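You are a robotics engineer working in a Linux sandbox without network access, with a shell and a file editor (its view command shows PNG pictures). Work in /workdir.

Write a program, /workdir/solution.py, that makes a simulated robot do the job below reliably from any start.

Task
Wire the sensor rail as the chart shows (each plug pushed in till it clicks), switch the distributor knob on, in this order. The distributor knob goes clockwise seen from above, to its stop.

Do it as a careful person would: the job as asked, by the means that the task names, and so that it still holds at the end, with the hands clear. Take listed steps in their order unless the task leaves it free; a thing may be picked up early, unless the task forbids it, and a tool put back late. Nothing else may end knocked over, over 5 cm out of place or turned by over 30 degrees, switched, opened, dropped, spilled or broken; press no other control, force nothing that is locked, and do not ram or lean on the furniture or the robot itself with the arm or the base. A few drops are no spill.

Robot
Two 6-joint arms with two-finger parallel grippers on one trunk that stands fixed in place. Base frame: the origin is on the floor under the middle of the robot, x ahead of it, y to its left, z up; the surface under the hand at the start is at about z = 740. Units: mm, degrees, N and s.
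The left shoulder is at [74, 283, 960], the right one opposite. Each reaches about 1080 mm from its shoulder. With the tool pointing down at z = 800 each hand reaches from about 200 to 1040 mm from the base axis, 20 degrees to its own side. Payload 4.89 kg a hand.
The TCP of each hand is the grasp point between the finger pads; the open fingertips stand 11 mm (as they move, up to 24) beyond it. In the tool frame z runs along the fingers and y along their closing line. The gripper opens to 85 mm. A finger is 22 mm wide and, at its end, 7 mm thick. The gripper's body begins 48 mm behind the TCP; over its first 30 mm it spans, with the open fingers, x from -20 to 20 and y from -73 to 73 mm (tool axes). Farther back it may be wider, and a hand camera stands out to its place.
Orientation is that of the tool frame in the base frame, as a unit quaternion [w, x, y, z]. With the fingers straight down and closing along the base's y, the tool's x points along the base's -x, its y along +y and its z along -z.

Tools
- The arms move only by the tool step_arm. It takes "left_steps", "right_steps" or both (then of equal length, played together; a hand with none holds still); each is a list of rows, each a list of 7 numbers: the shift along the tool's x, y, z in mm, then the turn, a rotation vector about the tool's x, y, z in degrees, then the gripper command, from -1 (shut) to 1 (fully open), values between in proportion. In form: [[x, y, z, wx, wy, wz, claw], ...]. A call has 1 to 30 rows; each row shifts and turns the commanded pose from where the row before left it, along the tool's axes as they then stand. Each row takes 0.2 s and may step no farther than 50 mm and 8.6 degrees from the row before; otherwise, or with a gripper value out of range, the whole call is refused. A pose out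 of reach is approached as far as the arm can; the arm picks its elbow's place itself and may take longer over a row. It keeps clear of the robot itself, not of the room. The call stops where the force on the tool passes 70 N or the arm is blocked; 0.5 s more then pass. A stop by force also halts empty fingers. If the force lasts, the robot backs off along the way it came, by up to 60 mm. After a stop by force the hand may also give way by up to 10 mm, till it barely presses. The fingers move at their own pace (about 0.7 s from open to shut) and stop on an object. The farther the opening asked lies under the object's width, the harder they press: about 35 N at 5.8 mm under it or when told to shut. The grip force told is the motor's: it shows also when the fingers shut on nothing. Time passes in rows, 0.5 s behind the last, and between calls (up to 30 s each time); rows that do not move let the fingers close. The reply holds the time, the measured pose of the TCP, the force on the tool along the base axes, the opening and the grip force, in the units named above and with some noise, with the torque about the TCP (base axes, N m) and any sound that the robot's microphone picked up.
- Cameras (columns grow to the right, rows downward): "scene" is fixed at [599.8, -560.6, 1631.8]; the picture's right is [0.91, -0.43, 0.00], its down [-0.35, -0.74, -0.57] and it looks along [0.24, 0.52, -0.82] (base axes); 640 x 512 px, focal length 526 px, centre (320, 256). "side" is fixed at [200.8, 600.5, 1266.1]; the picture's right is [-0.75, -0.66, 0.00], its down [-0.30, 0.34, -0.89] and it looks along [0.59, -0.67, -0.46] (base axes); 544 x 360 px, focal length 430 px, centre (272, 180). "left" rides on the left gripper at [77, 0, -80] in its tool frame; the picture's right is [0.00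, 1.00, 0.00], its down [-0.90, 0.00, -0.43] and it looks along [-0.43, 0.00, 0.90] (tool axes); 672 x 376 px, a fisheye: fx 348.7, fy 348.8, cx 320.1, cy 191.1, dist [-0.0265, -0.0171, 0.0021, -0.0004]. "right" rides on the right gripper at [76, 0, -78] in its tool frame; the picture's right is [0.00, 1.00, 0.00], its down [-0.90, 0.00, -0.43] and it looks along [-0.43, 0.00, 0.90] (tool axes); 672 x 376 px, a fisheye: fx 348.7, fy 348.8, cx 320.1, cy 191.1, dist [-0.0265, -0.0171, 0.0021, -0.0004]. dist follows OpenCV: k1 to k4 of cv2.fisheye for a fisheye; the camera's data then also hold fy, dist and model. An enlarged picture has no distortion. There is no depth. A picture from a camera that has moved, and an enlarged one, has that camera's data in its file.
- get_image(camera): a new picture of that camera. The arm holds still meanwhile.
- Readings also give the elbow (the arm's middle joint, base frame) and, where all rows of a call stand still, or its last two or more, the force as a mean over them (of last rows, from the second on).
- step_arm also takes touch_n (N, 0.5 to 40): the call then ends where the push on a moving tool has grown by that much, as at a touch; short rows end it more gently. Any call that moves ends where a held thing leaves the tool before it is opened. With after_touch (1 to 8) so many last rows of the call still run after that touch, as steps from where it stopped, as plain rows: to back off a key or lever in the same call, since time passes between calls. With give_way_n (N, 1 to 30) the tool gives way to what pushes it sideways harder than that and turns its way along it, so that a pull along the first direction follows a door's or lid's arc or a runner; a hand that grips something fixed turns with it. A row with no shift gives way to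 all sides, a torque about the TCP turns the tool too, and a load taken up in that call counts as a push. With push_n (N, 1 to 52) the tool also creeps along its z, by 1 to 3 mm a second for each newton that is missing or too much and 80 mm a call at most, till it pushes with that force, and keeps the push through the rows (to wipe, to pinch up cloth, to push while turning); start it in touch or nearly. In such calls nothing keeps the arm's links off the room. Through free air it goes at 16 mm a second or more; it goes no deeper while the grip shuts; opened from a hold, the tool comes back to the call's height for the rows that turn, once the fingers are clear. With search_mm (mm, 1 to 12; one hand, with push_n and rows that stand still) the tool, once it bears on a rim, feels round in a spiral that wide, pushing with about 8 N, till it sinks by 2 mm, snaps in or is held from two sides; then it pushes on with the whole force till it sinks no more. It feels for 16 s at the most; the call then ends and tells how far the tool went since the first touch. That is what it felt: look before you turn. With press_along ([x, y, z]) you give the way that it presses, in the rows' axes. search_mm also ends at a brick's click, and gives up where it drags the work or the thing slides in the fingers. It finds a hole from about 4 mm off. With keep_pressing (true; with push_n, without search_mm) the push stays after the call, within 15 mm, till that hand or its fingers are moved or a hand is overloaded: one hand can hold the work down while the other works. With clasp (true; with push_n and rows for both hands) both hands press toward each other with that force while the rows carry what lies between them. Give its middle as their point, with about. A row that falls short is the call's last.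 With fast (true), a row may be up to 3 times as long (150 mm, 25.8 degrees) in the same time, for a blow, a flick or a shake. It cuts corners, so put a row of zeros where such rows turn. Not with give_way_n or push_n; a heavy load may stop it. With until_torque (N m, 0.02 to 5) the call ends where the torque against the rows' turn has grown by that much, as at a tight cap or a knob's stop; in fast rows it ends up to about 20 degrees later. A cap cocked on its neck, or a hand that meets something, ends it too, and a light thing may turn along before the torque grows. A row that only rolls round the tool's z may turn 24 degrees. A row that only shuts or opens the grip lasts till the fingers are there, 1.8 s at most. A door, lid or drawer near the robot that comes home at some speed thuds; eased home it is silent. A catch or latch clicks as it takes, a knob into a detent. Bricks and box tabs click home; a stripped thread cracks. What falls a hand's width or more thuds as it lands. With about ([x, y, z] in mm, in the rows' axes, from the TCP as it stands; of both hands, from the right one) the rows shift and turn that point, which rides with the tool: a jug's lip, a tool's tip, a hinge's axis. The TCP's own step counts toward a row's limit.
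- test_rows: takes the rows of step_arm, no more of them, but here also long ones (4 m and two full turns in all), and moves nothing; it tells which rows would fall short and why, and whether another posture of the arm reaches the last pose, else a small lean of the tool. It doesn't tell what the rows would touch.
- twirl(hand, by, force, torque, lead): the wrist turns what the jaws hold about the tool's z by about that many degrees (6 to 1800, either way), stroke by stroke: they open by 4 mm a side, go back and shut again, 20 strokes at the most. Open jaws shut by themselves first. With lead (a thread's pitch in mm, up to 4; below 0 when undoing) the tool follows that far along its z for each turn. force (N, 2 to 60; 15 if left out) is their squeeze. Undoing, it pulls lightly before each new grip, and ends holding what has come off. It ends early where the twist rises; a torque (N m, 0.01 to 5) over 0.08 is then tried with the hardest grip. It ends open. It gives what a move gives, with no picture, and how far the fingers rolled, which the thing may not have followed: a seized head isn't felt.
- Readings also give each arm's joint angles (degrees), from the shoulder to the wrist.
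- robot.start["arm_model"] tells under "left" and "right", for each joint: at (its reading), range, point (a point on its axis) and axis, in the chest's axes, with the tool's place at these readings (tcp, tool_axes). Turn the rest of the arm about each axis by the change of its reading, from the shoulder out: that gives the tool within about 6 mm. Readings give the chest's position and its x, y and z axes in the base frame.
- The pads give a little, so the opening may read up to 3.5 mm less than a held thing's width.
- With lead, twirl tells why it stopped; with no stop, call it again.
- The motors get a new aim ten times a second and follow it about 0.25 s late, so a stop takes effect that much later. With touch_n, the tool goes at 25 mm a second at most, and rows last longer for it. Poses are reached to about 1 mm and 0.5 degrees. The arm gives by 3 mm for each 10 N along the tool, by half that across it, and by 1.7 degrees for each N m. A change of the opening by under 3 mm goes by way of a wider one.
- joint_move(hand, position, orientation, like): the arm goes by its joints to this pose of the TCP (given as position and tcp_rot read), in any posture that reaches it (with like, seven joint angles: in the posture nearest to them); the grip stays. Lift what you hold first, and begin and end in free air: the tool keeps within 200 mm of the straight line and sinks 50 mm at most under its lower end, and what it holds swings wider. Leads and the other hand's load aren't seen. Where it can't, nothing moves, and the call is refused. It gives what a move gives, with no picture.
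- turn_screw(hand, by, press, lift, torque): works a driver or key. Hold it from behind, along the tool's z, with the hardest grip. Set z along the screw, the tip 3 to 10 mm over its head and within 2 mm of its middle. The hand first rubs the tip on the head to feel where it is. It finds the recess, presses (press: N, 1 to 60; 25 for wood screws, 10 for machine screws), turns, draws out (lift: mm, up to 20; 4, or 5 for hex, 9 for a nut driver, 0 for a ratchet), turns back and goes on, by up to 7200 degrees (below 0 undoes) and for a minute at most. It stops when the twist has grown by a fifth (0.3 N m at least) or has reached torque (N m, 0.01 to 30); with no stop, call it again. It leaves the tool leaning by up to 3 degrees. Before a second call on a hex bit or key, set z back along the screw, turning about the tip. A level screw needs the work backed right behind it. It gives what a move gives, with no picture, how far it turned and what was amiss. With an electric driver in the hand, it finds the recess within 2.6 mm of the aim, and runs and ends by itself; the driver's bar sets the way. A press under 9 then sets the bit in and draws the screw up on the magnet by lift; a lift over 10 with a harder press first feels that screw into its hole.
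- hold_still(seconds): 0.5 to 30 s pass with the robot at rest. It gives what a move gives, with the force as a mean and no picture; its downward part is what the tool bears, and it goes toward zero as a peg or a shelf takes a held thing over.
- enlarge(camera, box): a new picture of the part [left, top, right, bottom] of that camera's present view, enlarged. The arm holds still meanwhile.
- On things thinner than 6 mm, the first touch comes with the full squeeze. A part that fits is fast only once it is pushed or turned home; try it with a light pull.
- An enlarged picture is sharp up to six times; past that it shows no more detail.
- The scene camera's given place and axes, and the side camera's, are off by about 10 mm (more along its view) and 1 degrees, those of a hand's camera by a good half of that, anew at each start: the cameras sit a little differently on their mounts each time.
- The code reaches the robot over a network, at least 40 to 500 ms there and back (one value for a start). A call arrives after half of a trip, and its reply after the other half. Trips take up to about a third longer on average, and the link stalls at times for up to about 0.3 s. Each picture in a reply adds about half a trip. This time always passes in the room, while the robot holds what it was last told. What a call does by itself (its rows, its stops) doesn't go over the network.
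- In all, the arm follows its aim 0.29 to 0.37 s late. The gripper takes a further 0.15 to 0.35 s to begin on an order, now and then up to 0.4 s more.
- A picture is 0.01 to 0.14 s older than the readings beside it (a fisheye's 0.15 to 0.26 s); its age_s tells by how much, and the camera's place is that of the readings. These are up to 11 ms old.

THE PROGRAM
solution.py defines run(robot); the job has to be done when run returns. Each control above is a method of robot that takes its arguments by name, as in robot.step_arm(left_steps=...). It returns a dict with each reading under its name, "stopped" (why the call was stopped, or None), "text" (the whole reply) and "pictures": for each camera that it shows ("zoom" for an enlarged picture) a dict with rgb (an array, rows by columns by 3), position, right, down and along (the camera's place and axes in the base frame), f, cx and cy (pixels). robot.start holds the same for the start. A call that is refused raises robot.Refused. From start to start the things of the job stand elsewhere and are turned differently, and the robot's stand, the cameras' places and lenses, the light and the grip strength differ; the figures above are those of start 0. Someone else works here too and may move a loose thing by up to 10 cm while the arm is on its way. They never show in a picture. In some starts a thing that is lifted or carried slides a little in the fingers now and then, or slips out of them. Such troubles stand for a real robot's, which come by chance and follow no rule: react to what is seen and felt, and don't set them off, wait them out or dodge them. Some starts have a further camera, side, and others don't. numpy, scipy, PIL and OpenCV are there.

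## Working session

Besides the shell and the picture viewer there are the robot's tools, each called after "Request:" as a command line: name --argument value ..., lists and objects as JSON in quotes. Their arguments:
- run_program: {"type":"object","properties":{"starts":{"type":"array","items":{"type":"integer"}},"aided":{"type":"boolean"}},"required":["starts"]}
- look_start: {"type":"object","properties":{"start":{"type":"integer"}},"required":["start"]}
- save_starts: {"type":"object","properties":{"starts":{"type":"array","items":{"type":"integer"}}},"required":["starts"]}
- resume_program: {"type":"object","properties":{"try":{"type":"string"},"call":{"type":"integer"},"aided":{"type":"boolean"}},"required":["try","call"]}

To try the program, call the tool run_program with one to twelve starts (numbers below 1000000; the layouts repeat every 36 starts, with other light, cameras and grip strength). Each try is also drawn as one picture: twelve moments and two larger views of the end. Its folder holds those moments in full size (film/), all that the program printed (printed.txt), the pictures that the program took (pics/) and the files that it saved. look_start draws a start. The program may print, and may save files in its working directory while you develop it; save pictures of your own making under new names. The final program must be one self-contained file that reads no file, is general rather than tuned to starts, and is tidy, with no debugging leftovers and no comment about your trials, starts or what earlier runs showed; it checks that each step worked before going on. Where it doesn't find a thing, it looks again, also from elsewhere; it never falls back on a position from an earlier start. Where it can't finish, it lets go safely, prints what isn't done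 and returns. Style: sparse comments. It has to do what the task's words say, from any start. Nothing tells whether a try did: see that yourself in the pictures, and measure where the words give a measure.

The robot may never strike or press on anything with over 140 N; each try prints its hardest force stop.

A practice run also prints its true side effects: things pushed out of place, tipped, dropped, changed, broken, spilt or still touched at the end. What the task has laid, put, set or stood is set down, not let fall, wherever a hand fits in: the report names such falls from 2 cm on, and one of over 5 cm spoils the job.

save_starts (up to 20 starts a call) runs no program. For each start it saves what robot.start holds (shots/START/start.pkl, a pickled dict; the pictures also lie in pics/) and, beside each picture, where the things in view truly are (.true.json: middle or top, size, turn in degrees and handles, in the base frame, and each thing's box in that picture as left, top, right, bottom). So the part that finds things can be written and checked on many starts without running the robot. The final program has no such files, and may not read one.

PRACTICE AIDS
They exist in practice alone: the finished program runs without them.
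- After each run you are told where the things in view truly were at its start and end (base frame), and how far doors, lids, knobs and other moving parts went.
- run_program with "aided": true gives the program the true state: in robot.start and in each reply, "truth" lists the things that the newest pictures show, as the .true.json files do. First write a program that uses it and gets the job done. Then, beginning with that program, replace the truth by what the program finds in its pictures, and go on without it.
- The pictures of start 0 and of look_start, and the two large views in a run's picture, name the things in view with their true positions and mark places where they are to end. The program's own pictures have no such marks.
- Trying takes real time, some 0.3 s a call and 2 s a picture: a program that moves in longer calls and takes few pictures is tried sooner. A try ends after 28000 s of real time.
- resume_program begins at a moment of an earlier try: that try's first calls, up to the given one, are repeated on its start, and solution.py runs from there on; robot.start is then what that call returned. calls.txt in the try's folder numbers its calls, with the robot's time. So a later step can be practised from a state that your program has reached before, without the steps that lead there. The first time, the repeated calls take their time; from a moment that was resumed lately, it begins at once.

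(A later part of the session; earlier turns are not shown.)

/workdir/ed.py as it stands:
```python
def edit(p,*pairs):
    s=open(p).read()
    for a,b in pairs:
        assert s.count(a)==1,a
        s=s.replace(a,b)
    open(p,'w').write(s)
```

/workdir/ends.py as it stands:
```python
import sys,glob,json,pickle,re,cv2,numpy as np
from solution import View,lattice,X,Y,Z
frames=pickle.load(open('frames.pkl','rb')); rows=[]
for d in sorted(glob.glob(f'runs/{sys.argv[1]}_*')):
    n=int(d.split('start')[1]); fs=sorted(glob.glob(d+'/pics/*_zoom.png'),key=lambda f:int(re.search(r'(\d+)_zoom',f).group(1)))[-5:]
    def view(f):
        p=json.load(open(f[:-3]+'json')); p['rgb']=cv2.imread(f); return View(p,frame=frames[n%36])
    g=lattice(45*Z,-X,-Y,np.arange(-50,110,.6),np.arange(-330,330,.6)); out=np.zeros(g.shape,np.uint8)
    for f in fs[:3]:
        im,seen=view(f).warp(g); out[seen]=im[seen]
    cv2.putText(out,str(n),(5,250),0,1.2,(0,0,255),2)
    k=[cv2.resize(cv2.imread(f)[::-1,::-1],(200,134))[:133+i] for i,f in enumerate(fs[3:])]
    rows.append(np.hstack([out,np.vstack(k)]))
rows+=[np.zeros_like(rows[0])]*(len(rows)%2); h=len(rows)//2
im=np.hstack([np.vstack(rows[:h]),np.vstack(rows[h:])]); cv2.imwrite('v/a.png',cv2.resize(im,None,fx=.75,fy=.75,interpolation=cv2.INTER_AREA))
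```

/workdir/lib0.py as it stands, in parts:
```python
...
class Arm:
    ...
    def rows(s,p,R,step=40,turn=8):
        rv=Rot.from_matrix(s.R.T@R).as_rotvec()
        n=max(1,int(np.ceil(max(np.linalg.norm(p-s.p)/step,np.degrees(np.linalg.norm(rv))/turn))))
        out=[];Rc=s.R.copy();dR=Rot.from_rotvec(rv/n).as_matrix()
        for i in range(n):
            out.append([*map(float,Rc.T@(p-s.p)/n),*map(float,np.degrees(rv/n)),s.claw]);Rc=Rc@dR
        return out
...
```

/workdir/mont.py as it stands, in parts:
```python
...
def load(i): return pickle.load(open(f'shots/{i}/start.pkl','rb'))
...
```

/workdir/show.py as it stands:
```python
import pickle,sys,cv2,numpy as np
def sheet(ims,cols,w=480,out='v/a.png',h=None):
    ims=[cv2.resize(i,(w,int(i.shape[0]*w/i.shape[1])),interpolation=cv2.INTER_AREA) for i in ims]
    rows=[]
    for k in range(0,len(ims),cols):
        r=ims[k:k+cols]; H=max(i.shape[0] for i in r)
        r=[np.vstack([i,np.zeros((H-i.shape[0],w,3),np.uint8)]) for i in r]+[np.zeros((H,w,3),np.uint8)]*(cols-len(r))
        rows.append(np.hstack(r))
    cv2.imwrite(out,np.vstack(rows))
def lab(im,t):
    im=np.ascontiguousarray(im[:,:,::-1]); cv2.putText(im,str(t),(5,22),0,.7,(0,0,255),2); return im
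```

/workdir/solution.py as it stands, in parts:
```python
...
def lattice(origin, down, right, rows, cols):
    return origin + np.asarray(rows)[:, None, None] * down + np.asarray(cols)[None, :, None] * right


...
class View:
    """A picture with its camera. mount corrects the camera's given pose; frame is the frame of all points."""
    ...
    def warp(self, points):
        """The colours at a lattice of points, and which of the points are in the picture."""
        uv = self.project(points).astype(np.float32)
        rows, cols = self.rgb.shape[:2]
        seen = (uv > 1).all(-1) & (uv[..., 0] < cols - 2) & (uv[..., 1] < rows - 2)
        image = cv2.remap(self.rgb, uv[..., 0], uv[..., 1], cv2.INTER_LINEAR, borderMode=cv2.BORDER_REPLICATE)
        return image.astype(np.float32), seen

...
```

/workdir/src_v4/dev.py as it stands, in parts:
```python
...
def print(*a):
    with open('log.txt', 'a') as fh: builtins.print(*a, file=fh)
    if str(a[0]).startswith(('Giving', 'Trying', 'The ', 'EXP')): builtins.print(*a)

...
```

Request:
run_program --starts '[413,417,418,421,422,423,426,427,428,429,430,431]'

```text
start 413: the program ran to its end; ended at 762 s after 329 calls; force stops 0; side effects: none; picture: runs/031_start413/film.png
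truly, at the start (base frame, mm): yellow lead middle [536.0, 5.0, 743.0]; yellow plug middle [647.0, 55.0, 747.0], turned 79.0 degrees; yellow plug middle [658.0, -6.0, 747.0], turned -62.0 degrees; yellow lead middle [545.0, -206.0, 743.0]; yellow plug middle [663.0, -174.0, 747.0], turned 69.0 degrees; yellow plug middle [664.0, -236.0, 747.0], turned -71.0 degrees; black lead middle [488.0, -93.0, 743.0]; black plug middle [600.0, -46.0, 747.0], turned 76.0 degrees; black plug middle [609.0, -108.0, 747.0], turned -64.0 degrees; black lead middle [526.0, -489.0, 743.0]; black plug middle [644.0, -458.0, 747.0], turned 69.0 degrees; black plug middle [644.0, -520.0, 747.0], turned -72.0 degrees; yellow lead middle [473.0, 242.0, 743.0]; yellow plug middle [589.0, 202.0, 747.0], turned 35.0 degrees; yellow plug middle [554.0, 150.0, 747.0], turned -106.0 degrees; yellow lead middle [406.0, -327.0, 743.0]
truly, at the end (base frame, mm): yellow lead middle [560.0, 25.0, 764.0]; yellow plug middle [673.0, 80.0, 785.0], turned -57.0 degrees; yellow plug middle [673.0, -45.0, 785.0], turned 89.0 degrees; yellow lead middle [575.0, -317.0, 763.0]; yellow plug middle [673.0, -195.0, 785.0], turned -89.0 degrees; yellow plug middle [673.0, -440.0, 785.0], turned 104.0 degrees; black lead middle [564.0, -228.0, 764.0]; black plug middle [673.0, -135.0, 785.0], turned -91.0 degrees; black plug middle [673.0, -320.0, 784.0], turned 27.0 degrees; black lead middle [565.0, -70.0, 766.0]; black plug middle [673.0, 20.0, 785.0], turned -93.0 degrees; black plug middle [673.0, -165.0, 785.0], turned -106.0 degrees; yellow lead middle [569.0, 25.0, 765.0]; yellow plug middle [673.0, 140.0, 785.0], turned -88.0 degrees; yellow plug middle [673.0, -75.0, 785.0], turned 37.0 degrees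; yellow lead middle [559.0, -317.0, 763.0]
The rail is wired and the distributor is on.

start 417: the program ran to its end; ended at 828 s after 346 calls; force stops 0; side effects: none; picture: runs/031_start417/film.png
truly, at the start (base frame, mm): yellow lead middle [591.0, 22.0, 744.0]; yellow plug middle [705.0, 84.0, 747.0], turned -75.0 degrees; yellow plug middle [703.0, 22.0, 747.0], turned -70.0 degrees; yellow lead middle [528.0, -210.0, 743.0]; yellow plug middle [630.0, -145.0, 747.0], turned 101.0 degrees; yellow plug middle [649.0, -204.0, 747.0], turned -71.0 degrees; black lead middle [620.0, -63.0, 744.0]; black plug middle [739.0, -82.0, 747.0], turned 68.0 degrees; black plug middle [717.0, -138.0, 747.0], turned 65.0 degrees; black lead middle [574.0, -499.0, 743.0]; black plug middle [660.0, -412.0, 747.0], turned 99.0 degrees; black plug middle [692.0, -466.0, 747.0], turned -41.0 degrees; yellow lead middle [637.0, 251.0, 743.0]; yellow plug middle [749.0, 201.0, 747.0], turned 30.0 degrees; yellow plug middle [709.0, 153.0, 747.0], turned -111.0 degrees; yellow lead middle [565.0, -353.0, 743.0]
truly, at the end (base frame, mm): yellow lead middle [660.0, 15.0, 763.0]; yellow plug middle [773.0, 80.0, 785.0], turned -88.0 degrees; yellow plug middle [773.0, -45.0, 785.0], turned -75.0 degrees; yellow lead middle [673.0, -319.0, 769.0]; yellow plug middle [773.0, -196.0, 785.0], turned -87.0 degrees; yellow plug middle [773.0, -440.0, 785.0], turned -48.0 degrees; black lead middle [665.0, -227.0, 764.0]; black plug middle [773.0, -135.0, 785.0], turned -89.0 degrees; black plug middle [773.0, -320.0, 784.0], turned -46.0 degrees; black lead middle [665.0, -74.0, 764.0]; black plug middle [773.0, 20.0, 785.0], turned -90.0 degrees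; black plug middle [773.0, -165.0, 784.0], turned -1.0 degrees; yellow lead middle [668.0, 32.0, 768.0]; yellow plug middle [773.0, 140.0, 785.0], turned -88.0 degrees; yellow plug middle [773.0, -75.0, 785.0], turned 83.0 degrees; yellow lead middle [660.0, -318.0, 762.0]
The rail is wired and the distributor is on.

start 418: the program ran to its end; ended at 1468 s after 626 calls; force stops 0; side effects: none; picture: runs/031_start418/film.png
truly, at the start (base frame, mm): yellow lead middle [609.0, 175.0, 743.0]; yellow plug middle [715.0, 242.0, 747.0], turned -64.0 degrees; yellow plug middle [725.0, 187.0, 747.0], turned 109.0 degrees; yellow lead middle [655.0, -94.0, 743.0]; yellow plug middle [759.0, -29.0, 747.0], turned -62.0 degrees; yellow plug middle [777.0, -89.0, 747.0], turned 95.0 degrees; black lead middle [619.0, 66.0, 743.0]; black plug middle [726.0, 118.0, 747.0], turned -75.0 degrees; black plug middle [743.0, 65.0, 747.0], turned 96.0 degrees; black lead middle [600.0, -339.0, 743.0]; black plug middle [708.0, -281.0, 747.0], turned 82.0 degrees; black plug middle [722.0, -341.0, 747.0], turned -59.0 degrees; yellow lead middle [695.0, 358.0, 743.0]; yellow plug middle [812.0, 391.0, 747.0], turned 70.0 degrees; yellow plug middle [813.0, 329.0, 747.0], turned -71.0 degrees; yellow lead middle [584.0, -193.0, 743.0]
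truly, at the end (base frame, mm): yellow lead middle [710.0, 166.0, 763.0]; yellow plug middle [823.0, 230.0, 785.0], turned -89.0 degrees; yellow plug middle [823.0, 105.0, 785.0], turned -82.0 degrees; yellow lead middle [709.0, -167.0, 763.0]; yellow plug middle [823.0, -105.0, 785.0], turned -88.0 degrees; yellow plug middle [823.0, -230.0, 785.0], turned 77.0 degrees; black lead middle [714.0, 80.0, 764.0]; black plug middle [823.0, 170.0, 785.0], turned -88.0 degrees; black plug middle [822.0, -14.0, 785.0], turned 84.0 degrees; black lead middle [715.0, -77.0, 763.0]; black plug middle [823.0, 15.0, 785.0], turned -90.0 degrees; black plug middle [823.0, -170.0, 785.0], turned 22.0 degrees; yellow lead middle [718.0, 181.0, 768.0]; yellow plug middle [823.0, 290.0, 785.0], turned -90.0 degrees; yellow plug middle [823.0, 75.0, 785.0], turned 78.0 degrees; yellow lead middle [726.0, -166.0, 778.0]
Trying again: a cable lies in the fingers' way.
The plug in PORT 6 has come out.
Trying again: a cable lies in the fingers' way.
Trying again: a cable lies in the fingers' way.
Trying again: the fingers met something on their way down.
The rail is wired and the distributor is on.

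start 421: the program ran to its end; ended at 754 s after 342 calls; force stops 0; side effects: none; picture: runs/031_start421/film.png
truly, at the start (base frame, mm): yellow lead middle [707.0, 90.0, 743.0]; yellow plug middle [814.0, 148.0, 747.0], turned 83.0 degrees; yellow plug middle [829.0, 88.0, 747.0], turned -58.0 degrees; yellow lead middle [740.0, -141.0, 743.0]; yellow plug middle [837.0, -68.0, 747.0], turned 90.0 degrees; yellow plug middle [861.0, -125.0, 747.0], turned -48.0 degrees; black lead middle [665.0, -12.0, 743.0]; black plug middle [777.0, 36.0, 747.0], turned 77.0 degrees; black plug middle [787.0, -25.0, 747.0], turned -64.0 degrees; black lead middle [732.0, -368.0, 743.0]; black plug middle [844.0, -320.0, 747.0], turned 77.0 degrees; black plug middle [854.0, -381.0, 747.0], turned -63.0 degrees; yellow lead middle [678.0, 272.0, 743.0]; yellow plug middle [798.0, 289.0, 747.0], turned 63.0 degrees; yellow plug middle [792.0, 228.0, 747.0], turned -78.0 degrees; yellow lead middle [641.0, -217.0, 743.0]
truly, at the end (base frame, mm): yellow lead middle [760.0, 124.0, 763.0]; yellow plug middle [873.0, 179.0, 785.0], turned -95.0 degrees; yellow plug middle [873.0, 55.0, 785.0], turned -80.0 degrees; yellow lead middle [759.0, -218.0, 764.0]; yellow plug middle [873.0, -155.0, 785.0], turned -88.0 degrees; yellow plug middle [873.0, -280.0, 785.0], turned 90.0 degrees; black lead middle [765.0, 29.0, 764.0]; black plug middle [873.0, 120.0, 785.0], turned -89.0 degrees; black plug middle [873.0, -65.0, 785.0], turned 46.0 degrees; black lead middle [765.0, -126.0, 763.0]; black plug middle [873.0, -35.0, 785.0], turned -89.0 degrees; black plug middle [873.0, -220.0, 785.0], turned 87.0 degrees; yellow lead middle [770.0, 125.0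, 765.0]; yellow plug middle [873.0, 240.0, 785.0], turned -90.0 degrees; yellow plug middle [873.0, 25.0, 785.0], turned -63.0 degrees; yellow lead middle [775.0, -218.0, 763.0]
Trying again: a cable lies in the fingers' way.
The rail is wired and the distributor is on.

start 422: the program ran to its end; ended at 1013 s after 415 calls; force stops 0; side effects: none; picture: runs/031_start422/film.png
truly, at the start (base frame, mm): yellow lead middle [744.0, -7.0, 744.0]; yellow plug middle [840.0, 69.0, 747.0], turned 114.0 degrees; yellow plug middle [864.0, 11.0, 747.0], turned 117.0 degrees; yellow lead middle [645.0, -201.0, 743.0]; yellow plug middle [759.0, -157.0, 747.0], turned 85.0 degrees; yellow plug middle [766.0, -218.0, 747.0], turned -70.0 degrees; black lead middle [726.0, -45.0, 744.0]; black plug middle [846.0, -49.0, 747.0], turned 157.0 degrees; black plug middle [831.0, -111.0, 747.0], turned 70.0 degrees; black lead middle [796.0, -549.0, 743.0]; black plug middle [870.0, -452.0, 747.0], turned 107.0 degrees; black plug middle [908.0, -501.0, 747.0], turned -34.0 degrees; yellow lead middle [636.0, 103.0, 743.0]; yellow plug middle [726.0, 186.0, 747.0], turned 54.0 degrees; yellow plug middle [755.0, 131.0, 747.0], turned -57.0 degrees; yellow lead middle [729.0, -361.0, 743.0]
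truly, at the end (base frame, mm): yellow lead middle [760.0, 16.0, 765.0]; yellow plug middle [873.0, -45.0, 785.0], turned -92.0 degrees; yellow plug middle [873.0, 80.0, 785.0], turned 92.0 degrees; yellow lead middle [773.0, -317.0, 770.0]; yellow plug middle [873.0, -195.0, 785.0], turned -89.0 degrees; yellow plug middle [872.0, -440.0, 785.0], turned 84.0 degrees; black lead middle [764.0, -229.0, 766.0]; black plug middle [873.0, -135.0, 784.0], turned -80.0 degrees; black plug middle [873.0, -320.0, 785.0], turned 24.0 degrees; black lead middle [764.0, -72.0, 766.0]; black plug middle [873.0, 20.0, 785.0], turned -88.0 degrees; black plug middle [873.0, -165.0, 785.0], turned 87.0 degrees; yellow lead middle [767.0, 30.0, 769.0]; yellow plug middle [873.0, 140.0, 785.0], turned -89.0 degrees; yellow plug middle [873.0, -75.0, 785.0], turned -88.0 degrees; yellow lead middle [759.0, -319.0, 763.0]
The rail is wired and the distributor is on.

start 423: the program ran to its end; ended at 877 s after 350 calls; force stops 0; side effects: none; picture: runs/031_start423/film.png
truly, at the start (base frame, mm): yellow lead middle [528.0, 83.0, 743.0]; yellow plug middle [644.0, 119.0, 747.0], turned 71.0 degrees; yellow plug middle [647.0, 57.0, 747.0], turned -70.0 degrees; yellow lead middle [533.0, -176.0, 744.0]; yellow plug middle [650.0, -155.0, 747.0], turned 177.0 degrees; yellow plug middle [652.0, -208.0, 747.0], turned 86.0 degrees; black lead middle [560.0, -105.0, 744.0]; black plug middle [641.0, -14.0, 747.0], turned 127.0 degrees; black plug middle [675.0, -65.0, 747.0], turned 122.0 degrees; black lead middle [620.0, -496.0, 743.0]; black plug middle [731.0, -445.0, 747.0], turned 79.0 degrees; black plug middle [741.0, -506.0, 747.0],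 turned -62.0 degrees; yellow lead middle [532.0, 221.0, 743.0]; yellow plug middle [653.0, 233.0, 747.0], turned 60.0 degrees; yellow plug middle [643.0, 172.0, 747.0], turned -81.0 degrees; yellow lead middle [504.0, -300.0, 743.0]
truly, at the end (base frame, mm): yellow lead middle [610.0, 77.0, 764.0]; yellow plug middle [723.0, 130.0, 785.0], turned -84.0 degrees; yellow plug middle [723.0, 5.0, 785.0], turned 85.0 degrees; yellow lead middle [609.0, -266.0, 764.0]; yellow plug middle [723.0, -205.0, 785.0], turned 90.0 degrees; yellow plug middle [723.0, -330.0, 785.0], turned 89.0 degrees; black lead middle [616.0, -22.0, 765.0]; black plug middle [723.0, -115.0, 785.0], turned -91.0 degrees; black plug middle [723.0, 70.0, 785.0], turned 91.0 degrees; black lead middle [615.0, -177.0, 764.0]; black plug middle [723.0, -85.0, 785.0], turned -89.0 degrees; black plug middle [723.0, -270.0, 785.0], turned 89.0 degrees; yellow lead middle [619.0, 77.0, 765.0]; yellow plug middle [723.0, 190.0, 785.0], turned -90.0 degrees; yellow plug middle [723.0, -25.0, 785.0], turned 79.0 degrees; yellow lead middle [624.0, -268.0, 766.0]
The rail is wired and the distributor is on.

start 426: the program ran to its end; ended at 880 s after 349 calls; force stops 0; side effects: none; picture: runs/031_start426/film.png
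truly, at the start (base frame, mm): yellow lead middle [615.0, 49.0, 743.0]; yellow plug middle [733.0, 79.0, 747.0], turned -90.0 degrees; yellow plug middle [733.0, 17.0, 747.0], turned -89.0 degrees; yellow lead middle [642.0, -92.0, 743.0]; yellow plug middle [764.0, -84.0, 747.0], turned 72.0 degrees; yellow plug middle [752.0, -145.0, 747.0], turned -96.0 degrees; black lead middle [749.0, 47.0, 744.0]; black plug middle [870.0, 79.0, 747.0], turned -111.0 degrees; black plug middle [842.0, 24.0, 747.0], turned -116.0 degrees; black lead middle [751.0, -371.0, 743.0]; black plug middle [863.0, -322.0, 747.0], turned 78.0 degrees; black plug middle [872.0, -384.0, 747.0], turned -63.0 degrees; yellow lead middle [718.0, 269.0, 743.0]; yellow plug middle [828.0, 322.0, 747.0], turned 80.0 degrees; yellow plug middle [840.0, 261.0, 747.0], turned -61.0 degrees; yellow lead middle [697.0, -192.0, 743.0]
truly, at the end (base frame, mm): yellow lead middle [759.0, 116.0, 764.0]; yellow plug middle [873.0, 180.0, 785.0], turned -89.0 degrees; yellow plug middle [873.0, 55.0, 785.0], turned 78.0 degrees; yellow lead middle [759.0, -225.0, 765.0]; yellow plug middle [873.0, -155.0, 785.0], turned -88.0 degrees; yellow plug middle [873.0, -280.0, 785.0], turned 32.0 degrees; black lead middle [773.0, 1.0, 766.0]; black plug middle [873.0, 120.0, 785.0], turned -44.0 degrees; black plug middle [873.0, -65.0, 785.0], turned 120.0 degrees; black lead middle [765.0, -130.0, 763.0]; black plug middle [873.0, -35.0, 785.0], turned -89.0 degrees; black plug middle [872.0, -220.0, 784.0], turned 86.0 degrees; yellow lead middle [768.0, 131.0, 769.0]; yellow plug middle [873.0, 239.0, 786.0], turned -96.0 degrees; yellow plug middle [873.0, 25.0, 785.0], turned 23.0 degrees; yellow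 lead middle [774.0, -212.0, 767.0]
The rail is wired and the distributor is on.

start 427: the program ran to its end; ended at 985 s after 404 calls; force stops 0; side effects: none; picture: runs/031_start427/film.png
truly, at the start (base frame, mm): yellow lead middle [559.0, 112.0, 744.0]; yellow plug middle [651.0, 192.0, 747.0], turned 116.0 degrees; yellow plug middle [678.0, 137.0, 747.0], turned 117.0 degrees; yellow lead middle [591.0, -33.0, 743.0]; yellow plug middle [713.0, -33.0, 747.0], turned -98.0 degrees; yellow plug middle [697.0, -93.0, 747.0], turned 68.0 degrees; black lead middle [513.0, 51.0, 744.0]; black plug middle [631.0, 78.0, 747.0], turned -172.0 degrees; black plug middle [630.0, 17.0, 747.0], turned 56.0 degrees; black lead middle [425.0, -273.0, 741.0]; black plug middle [518.0, -194.0, 747.0], turned -69.0 degrees; black plug middle [545.0, -250.0, 747.0], turned -65.0 degrees; yellow lead middle [629.0, 399.0, 743.0]; yellow plug middle [743.0, 356.0, 747.0], turned 34.0 degrees; yellow plug middle [708.0, 306.0, 747.0], turned -107.0 degrees; yellow lead middle [571.0, -206.0, 743.0]
truly, at the end (base frame, mm): yellow lead middle [610.0, 164.0, 762.0]; yellow plug middle [723.0, 230.0, 785.0], turned -89.0 degrees; yellow plug middle [723.0, 105.0, 785.0], turned -4.0 degrees; yellow lead middle [625.0, -168.0, 763.0]; yellow plug middle [723.0, -46.0, 785.0], turned -53.0 degrees; yellow plug middle [723.0, -290.0, 785.0], turned 82.0 degrees; black lead middle [614.0, 76.0, 765.0]; black plug middle [723.0, 170.0, 785.0], turned -89.0 degrees; black plug middle [723.0, -15.0, 785.0], turned 88.0 degrees; black lead middle [615.0, -77.0, 764.0]; black plug middle [722.0, 15.0, 786.0], turned -96.0 degrees; black plug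 middle [723.0, -170.0, 785.0], turned 86.0 degrees; yellow lead middle [618.0, 181.0, 769.0]; yellow plug middle [723.0, 290.0, 785.0], turned -91.0 degrees; yellow plug middle [723.0, 75.0, 785.0], turned 89.0 degrees; yellow lead middle [610.0, -157.0, 764.0]
The rail is wired and the distributor is on.

start 428: the program ran to its end; ended at 925 s after 407 calls; force stops 0; side effects: none; picture: runs/031_start428/film.png
truly, at the start (base frame, mm): yellow lead middle [583.0, 55.0, 743.0]; yellow plug middle [700.0, 87.0, 747.0], turned 69.0 degrees; yellow plug middle [701.0, 25.0, 747.0], turned -71.0 degrees; yellow lead middle [603.0, -173.0, 743.0]; yellow plug middle [724.0, -153.0, 747.0], turned 64.0 degrees; yellow plug middle [718.0, -215.0, 747.0], turned -77.0 degrees; black lead middle [571.0, -47.0, 743.0]; black plug middle [692.0, -33.0, 747.0], turned 61.0 degrees; black plug middle [683.0, -95.0, 747.0], turned -80.0 degrees; black lead middle [633.0, -530.0, 743.0]; black plug middle [707.0, -433.0, 747.0], turned 106.0 degrees; black plug middle [745.0, -483.0, 747.0], turned -34.0 degrees; yellow lead middle [629.0, 312.0, 743.0]; yellow plug middle [749.0, 290.0, 747.0], turned 44.0 degrees; yellow plug middle [723.0, 234.0, 747.0], turned -97.0 degrees; yellow lead middle [559.0, -248.0, 743.0]
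truly, at the end (base frame, mm): yellow lead middle [660.0, 66.0, 762.0]; yellow plug middle [773.0, 130.0, 785.0], turned -88.0 degrees; yellow plug middle [773.0, 5.0, 785.0], turned -81.0 degrees; yellow lead middle [674.0, -268.0, 763.0]; yellow plug middle [773.0, -146.0, 785.0], turned -57.0 degrees; yellow plug middle [773.0, -390.0, 785.0], turned 88.0 degrees; black lead middle [665.0, -24.0, 763.0]; black plug middle [773.0, 70.0, 785.0], turned -88.0 degrees; black plug middle [772.0, -116.0, 784.0], turned -14.0 degrees; black lead middle [665.0, -179.0, 764.0]; black plug middle [773.0, -85.0, 785.0], turned -89.0 degrees; black plug middle [773.0, -270.0, 785.0], turned 84.0 degrees; yellow lead middle [667.0, 82.0, 767.0]; yellow plug middle [773.0, 190.0, 785.0], turned -84.0 degrees; yellow plug middle [773.0, -25.0, 784.0], turned -61.0 degrees; yellow lead middle [659.0, -266.0, 763.0]
Trying again: a cable lies in the fingers' way.
Trying again: a cable lies in the fingers' way.
The rail is wired and the distributor is on.

start 429: the program ran to its end; ended at 897 s after 361 calls; force stops 0; side effects: none; picture: runs/031_start429/film.png
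truly, at the start (base frame, mm): yellow lead middle [575.0, 75.0, 743.0]; yellow plug middle [667.0, 156.0, 747.0], turned 96.0 degrees; yellow plug middle [695.0, 101.0, 747.0], turned -45.0 degrees; yellow lead middle [572.0, -182.0, 745.0]; yellow plug middle [661.0, -100.0, 747.0], turned 121.0 degrees; yellow plug middle [693.0, -155.0, 747.0], turned 118.0 degrees; black lead middle [545.0, -55.0, 743.0]; black plug middle [641.0, 20.0, 747.0], turned 98.0 degrees; black plug middle [666.0, -37.0, 747.0], turned 112.0 degrees; black lead middle [588.0, -399.0, 743.0]; black plug middle [706.0, -366.0, 747.0], turned 70.0 degrees; black plug middle [707.0, -428.0, 747.0], turned -71.0 degrees; yellow lead middle [570.0, 266.0, 743.0]; yellow plug middle [685.0, 306.0, 747.0], turned 74.0 degrees; yellow plug middle [690.0, 245.0, 747.0], turned -67.0 degrees; yellow lead middle [548.0, -169.0, 744.0]
truly, at the end (base frame, mm): yellow lead middle [609.0, 116.0, 762.0]; yellow plug middle [723.0, 180.0, 785.0], turned -88.0 degrees; yellow plug middle [723.0, 55.0, 785.0], turned -65.0 degrees; yellow lead middle [625.0, -218.0, 766.0]; yellow plug middle [723.0, -340.0, 785.0], turned -93.0 degrees; yellow plug middle [723.0, -95.0, 785.0], turned 92.0 degrees; black lead middle [614.0, 27.0, 764.0]; black plug middle [723.0, 120.0, 785.0], turned -88.0 degrees; black plug middle [723.0, -65.0, 785.0], turned -81.0 degrees; black lead middle [615.0, -128.0, 764.0]; black plug middle [723.0, -35.0, 785.0], turned -93.0 degrees; black plug middle [723.0, -220.0, 785.0], turned 84.0 degrees; yellow lead middle [618.0, 132.0, 768.0]; yellow plug middle [723.0, 240.0, 785.0], turned -89.0 degrees; yellow plug middle [723.0, 25.0, 785.0], turned -79.0 degrees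; yellow lead middle [609.0, -216.0, 763.0]
The rail is wired and the distributor is on.

start 430: the program ran to its end; ended at 730 s after 336 calls; force stops 0; side effects: none; picture: runs/031_start430/film.png
truly, at the start (base frame, mm): yellow lead middle [604.0, 112.0, 743.0]; yellow plug middle [723.0, 138.0, 747.0], turned 67.0 degrees; yellow plug middle [721.0, 76.0, 747.0], turned -74.0 degrees; yellow lead middle [540.0, -165.0, 743.0]; yellow plug middle [653.0, -119.0, 747.0], turned 93.0 degrees; yellow plug middle [661.0, -180.0, 747.0], turned -78.0 degrees; black lead middle [582.0, -16.0, 743.0]; black plug middle [704.0, -18.0, 747.0], turned 53.0 degrees; black plug middle [687.0, -78.0, 747.0], turned -88.0 degrees; black lead middle [551.0, -399.0, 743.0]; black plug middle [665.0, -354.0, 747.0], turned -49.0 degrees; black plug middle [672.0, -416.0, 747.0], turned 91.0 degrees; yellow lead middle [646.0, 249.0, 743.0]; yellow plug middle [756.0, 301.0, 747.0], turned 79.0 degrees; yellow plug middle [767.0, 239.0, 747.0], turned -62.0 degrees; yellow lead middle [614.0, -322.0, 743.0]
truly, at the end (base frame, mm): yellow lead middle [660.0, 66.0, 762.0]; yellow plug middle [773.0, 130.0, 785.0], turned -88.0 degrees; yellow plug middle [773.0, 5.0, 784.0], turned 79.0 degrees; yellow lead middle [674.0, -268.0, 767.0]; yellow plug middle [773.0, -145.0, 785.0], turned -88.0 degrees; yellow plug middle [772.0, -390.0, 785.0], turned -48.0 degrees; black lead middle [665.0, -180.0, 764.0]; black plug middle [773.0, -86.0, 785.0], turned -88.0 degrees; black plug middle [773.0, -270.0, 785.0], turned 39.0 degrees; black lead middle [665.0, -23.0, 763.0]; black plug middle [773.0, 70.0, 785.0], turned -88.0 degrees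; black plug middle [773.0, -115.0, 785.0], turned 89.0 degrees; yellow lead middle [668.0, 82.0, 768.0]; yellow plug middle [773.0, 190.0, 785.0], turned -94.0 degrees; yellow plug middle [773.0, -25.0, 785.0], turned -80.0 degrees; yellow lead middle [659.0, -264.0, 763.0]
The rail is wired and the distributor is on.

start 431: the program ran to its end; ended at 1012 s after 377 calls; force stops 0; side effects: none; picture: runs/031_start431/film.png
truly, at the start (base frame, mm): yellow lead middle [534.0, 88.0, 743.0]; yellow plug middle [654.0, 83.0, 747.0], turned -95.0 degrees; yellow plug middle [638.0, 25.0, 747.0], turned 69.0 degrees; yellow lead middle [542.0, -195.0, 744.0]; yellow plug middle [639.0, -131.0, 747.0], turned 107.0 degrees; yellow plug middle [670.0, -191.0, 747.0], turned 103.0 degrees; black lead middle [638.0, -17.0, 743.0]; black plug middle [754.0, 31.0, 747.0], turned 88.0 degrees; black plug middle [753.0, -31.0, 747.0], turned -86.0 degrees; black lead middle [564.0, -390.0, 743.0]; black plug middle [686.0, -379.0, 747.0], turned 59.0 degrees; black plug middle [676.0, -440.0, 747.0], turned -81.0 degrees; yellow lead middle [593.0, 180.0, 743.0]; yellow plug middle [712.0, 197.0, 747.0], turned -91.0 degrees; yellow plug middle [709.0, 145.0, 747.0], turned 77.0 degrees; yellow lead middle [512.0, -221.0, 743.0]
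truly, at the end (base frame, mm): yellow lead middle [674.0, -262.0, 768.0]; yellow plug middle [773.0, -145.0, 785.0], turned -88.0 degrees; yellow plug middle [773.0, -390.0, 785.0], turned 88.0 degrees; yellow lead middle [667.0, 81.0, 768.0]; yellow plug middle [773.0, 190.0, 785.0], turned -91.0 degrees; yellow plug middle [773.0, -25.0, 784.0], turned -69.0 degrees; black lead middle [666.0, -31.0, 763.0]; black plug middle [773.0, 70.0, 785.0], turned 30.0 degrees; black plug middle [773.0, -115.0, 785.0], turned 87.0 degrees; black lead middle [665.0, -182.0, 763.0]; black plug middle [773.0, -85.0, 785.0], turned -89.0 degrees; black plug middle [772.0, -270.0, 784.0], turned -45.0 degrees; yellow lead middle [659.0, 67.0, 763.0]; yellow plug middle [773.0, 130.0, 785.0], turned -89.0 degrees; yellow plug middle [772.0, 6.0, 784.0], turned -54.0 degrees; yellow lead middle [659.0, -276.0, 766.0]
The rail is wired and the distributor is on.
```

```bash
cd /workdir && cp solution.py final_031.py && python - <<'E'
from ed import edit
edit('ends.py',("[-5:]\n","\n"),
("    g=lattice(45*Z,-X,-Y,np.arange(-50,110,.6)","    m=0\n    while view(fs[-1-m]).eye[0]>-200: m+=1\n    print(n,m-1,'turns'); fs=fs[-m-3:-m+1]+fs[-1:]\n    g=lattice(45*Z,-X,-Y,np.arange(-50,217,1.)"),("np.arange(-330,330,.6)","np.arange(-330,330,1.)"),
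("rows+=[np.zeros_like(rows[0])]*(len(rows)%2); h=len(rows)//2\nim=np.hstack([np.vstack(rows[:h]),np.vstack(rows[h:])])","im=np.hstack([np.vstack(rows[i:i+4]) for i in (0,4,8)])"))
E
python ends.py 031 | tr '\n' ' '; grep -v -E "s (step_arm|enlarge|get_image)$" runs/031_start418/calls.txt | head; ls runs/031_start418/pics | wc -l
```

```text
413 1 turns 417 1 turns 418 1 turns 421 2 turns 422 1 turns 423 1 turns 426 1 turns 427 1 turns 428 1 turns 429 1 turns 430 1 turns 431 1 turns 278
```

View /workdir/v/a.png

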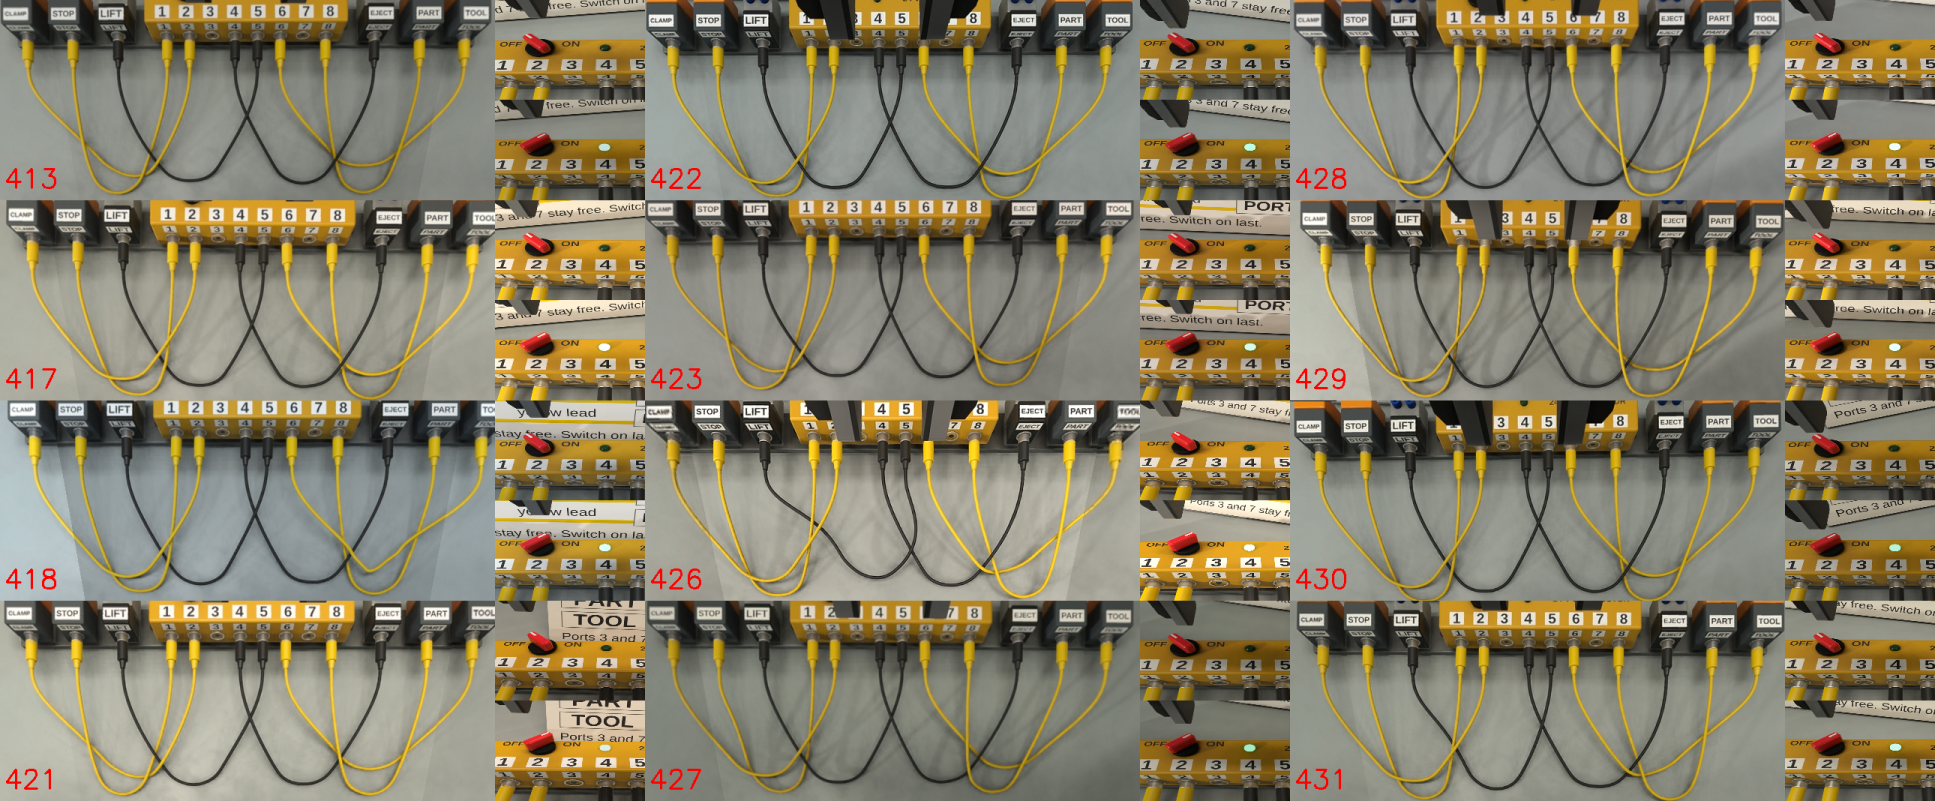

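```bash
cd /workdir && cat > surveys.py <<'E'
import sys,glob,json,pickle,re,cv2,numpy as np
from solution import View,lattice,X,Y,Z
frames=pickle.load(open('frames.pkl','rb')); d='runs/'+sys.argv[1]; n=int(d.split('start')[1])
fs=sorted(glob.glob(d+'/pics/*_zoom.png'),key=lambda f:int(re.search(r'(\d+)_zoom',f).group(1)))
def view(f):
    p=json.load(open(f[:-3]+'json')); p['rgb']=cv2.imread(f); return View(p,frame=frames[n%36])
V=[view(f) for f in fs]; ims=[]
y0,y1=map(float,sys.argv[4:6])
for i in range(len(V)-2):
    if np.linalg.norm(V[i].eye-V[i+2].eye)<2 and abs(V[i].eye[1])<50 and V[i].eye[0]>-310:
        g=lattice(10*Z,-X,-Y,np.arange(-70,340,1.),np.arange(-y1,-y0,1.)); out=np.zeros(g.shape,np.uint8)
        for v in V[i:i+3]:
            im,seen=v.warp(g); out[seen]=im[seen]
        cv2.putText(out,'%d #%s'%(len(ims),re.search(r'(\d+)_zoom',fs[i]).group(1)),(5,400),0,1,(0,0,255),2); ims.append(out)
print(len(ims)); ims=ims[int(sys.argv[2]):int(sys.argv[3])]
from show import sheet
sheet(ims,5,w=380)
E
python surveys.py 031_start418 -15 99 -480 120
```

```text
29
```

View /workdir/v/a.png

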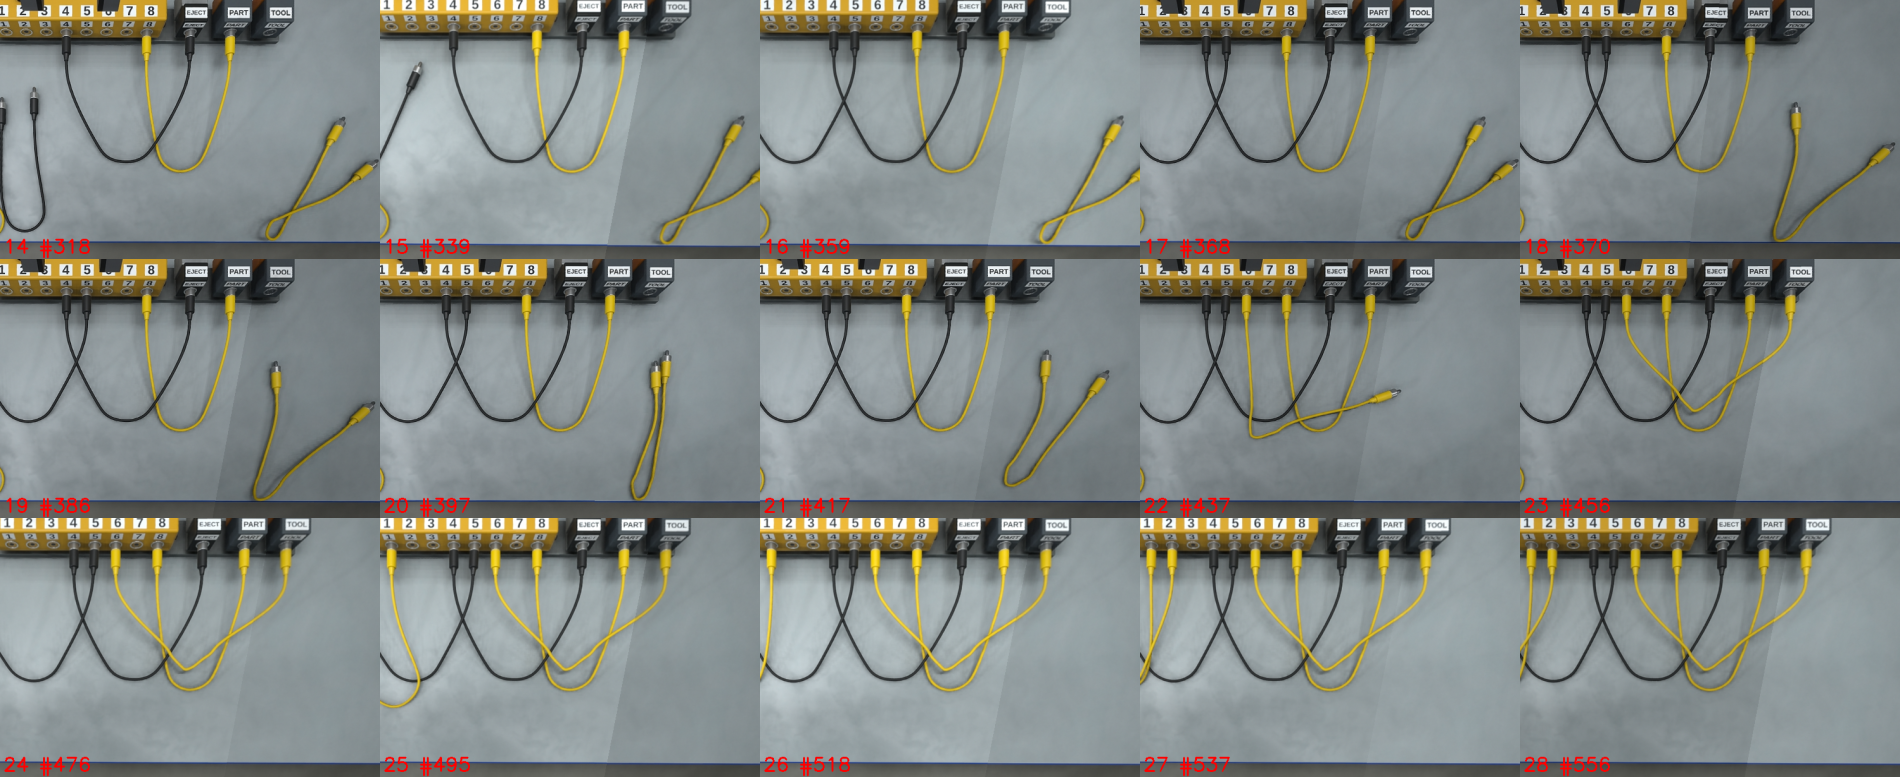

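```bash
cd /workdir && python surveys.py 031_start418 0 15 -480 260; awk '{printf "%s:%s%s ",$1,$2,substr($4,1,1)}' runs/031_start418/calls.txt | cut -c900-3000
```

```text
29
s 97:214.9s 98:217.4s 99:219.1s 100:233.5s 101:238.1s 102:244.2s 103:246.2s 104:247.8s 105:249.6s 106:253.4s 107:253.6e 108:253.8e 109:254.1e 110:260.1s 111:260.3e 112:262.1s 113:262.3e 114:264.7s 115:265.7s 116:268.9s 117:271.8s 118:273.3s 119:282.8s 120:285.0s 121:286.4s 122:292.3s 123:293.7s 124:295.5s 125:298.5s 126:298.7e 127:299.0e 128:299.2e 129:304.2s 130:304.4e 131:306.3s 132:306.5e 133:308.8s 134:312.1s 135:315.1s 136:316.7s 137:324.4s 138:326.7s 139:328.1s 140:333.9s 141:335.8s 142:337.6s 143:340.4s 144:340.6e 145:340.8e 146:341.1e 147:348.7s 148:348.9e 149:350.7s 150:351.7s 151:354.9s 152:357.3s 153:358.9s 154:373.2s 155:376.8s 156:382.9s 157:384.9s 158:386.4s 159:388.2s 160:392.0s 161:392.2e 162:392.4e 163:392.7e 164:398.9s 165:399.0e 166:400.9s 167:401.0e 168:403.5s 169:404.5s 170:407.8s 171:410.1s 172:411.8s 173:424.9s 174:427.1s 175:428.2s 176:429.6s 177:435.4s 178:436.8s 179:438.7s 180:441.5s 181:441.7e 182:442.0e 183:442.2e 184:446.8s 185:446.9e 186:447.1e 187:451.5s 188:451.6e 189:453.4s 190:456.6s 191:459.2s 192:460.9s 193:464.1s 194:469.9s 195:473.4s 196:476.3s 197:477.7s 198:479.8s 199:482.6s 200:482.7e 201:483.0e 202:483.2e 203:489.8s 204:493.6s 205:493.8e 206:495.2s 207:497.0s 208:500.4s 209:505.0s 210:507.3s 211:508.3s 212:511.6s 213:513.6s 214:515.0s 215:517.2s 216:518.5s 217:520.3s 218:521.9s 219:523.4s 220:524.4s 221:527.6s 222:529.4s 223:531.1s 224:533.4s 225:535.3s 226:537.2s 227:538.6s 228:540.0s 229:543.2s 230:545.2s 231:546.8s 232:549.0s 233:550.9s 234:552.7s 235:555.5s 236:557.8s 237:561.0s 238:562.9s 239:564.3s 240:566.5s 241:568.4s 242:570.2s 243:571.6s 244:573.0s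 245:576.3s 246:578.4s 247:580.0s 248:581.6s 249:583.4s 250:586.2s 251:586.4e 252:586.6e 253:586.9e 254:592.7s 255:592.9e 256:594.0s 257:596.0s 258:598.6s 259:598.8e 260:599.0e 261:599.3e 262:605.1s 263:605.3e 264:607.2s 265:608.2s 266:611.5s 267:613.5s 268:615.2s 269:630.8s 270:637.0s 271:643.2s 272:645.3s 273:647.0s 274:648.8s 275:652.6s 276:652.8e 277:653.1e 278:653.3e 279:660.2s 280:664.4s 281:664.6e 282:666.6s 283:666.8e 284:669.0s 285:673.1s 286:675.2s 287:676.9s 2
```

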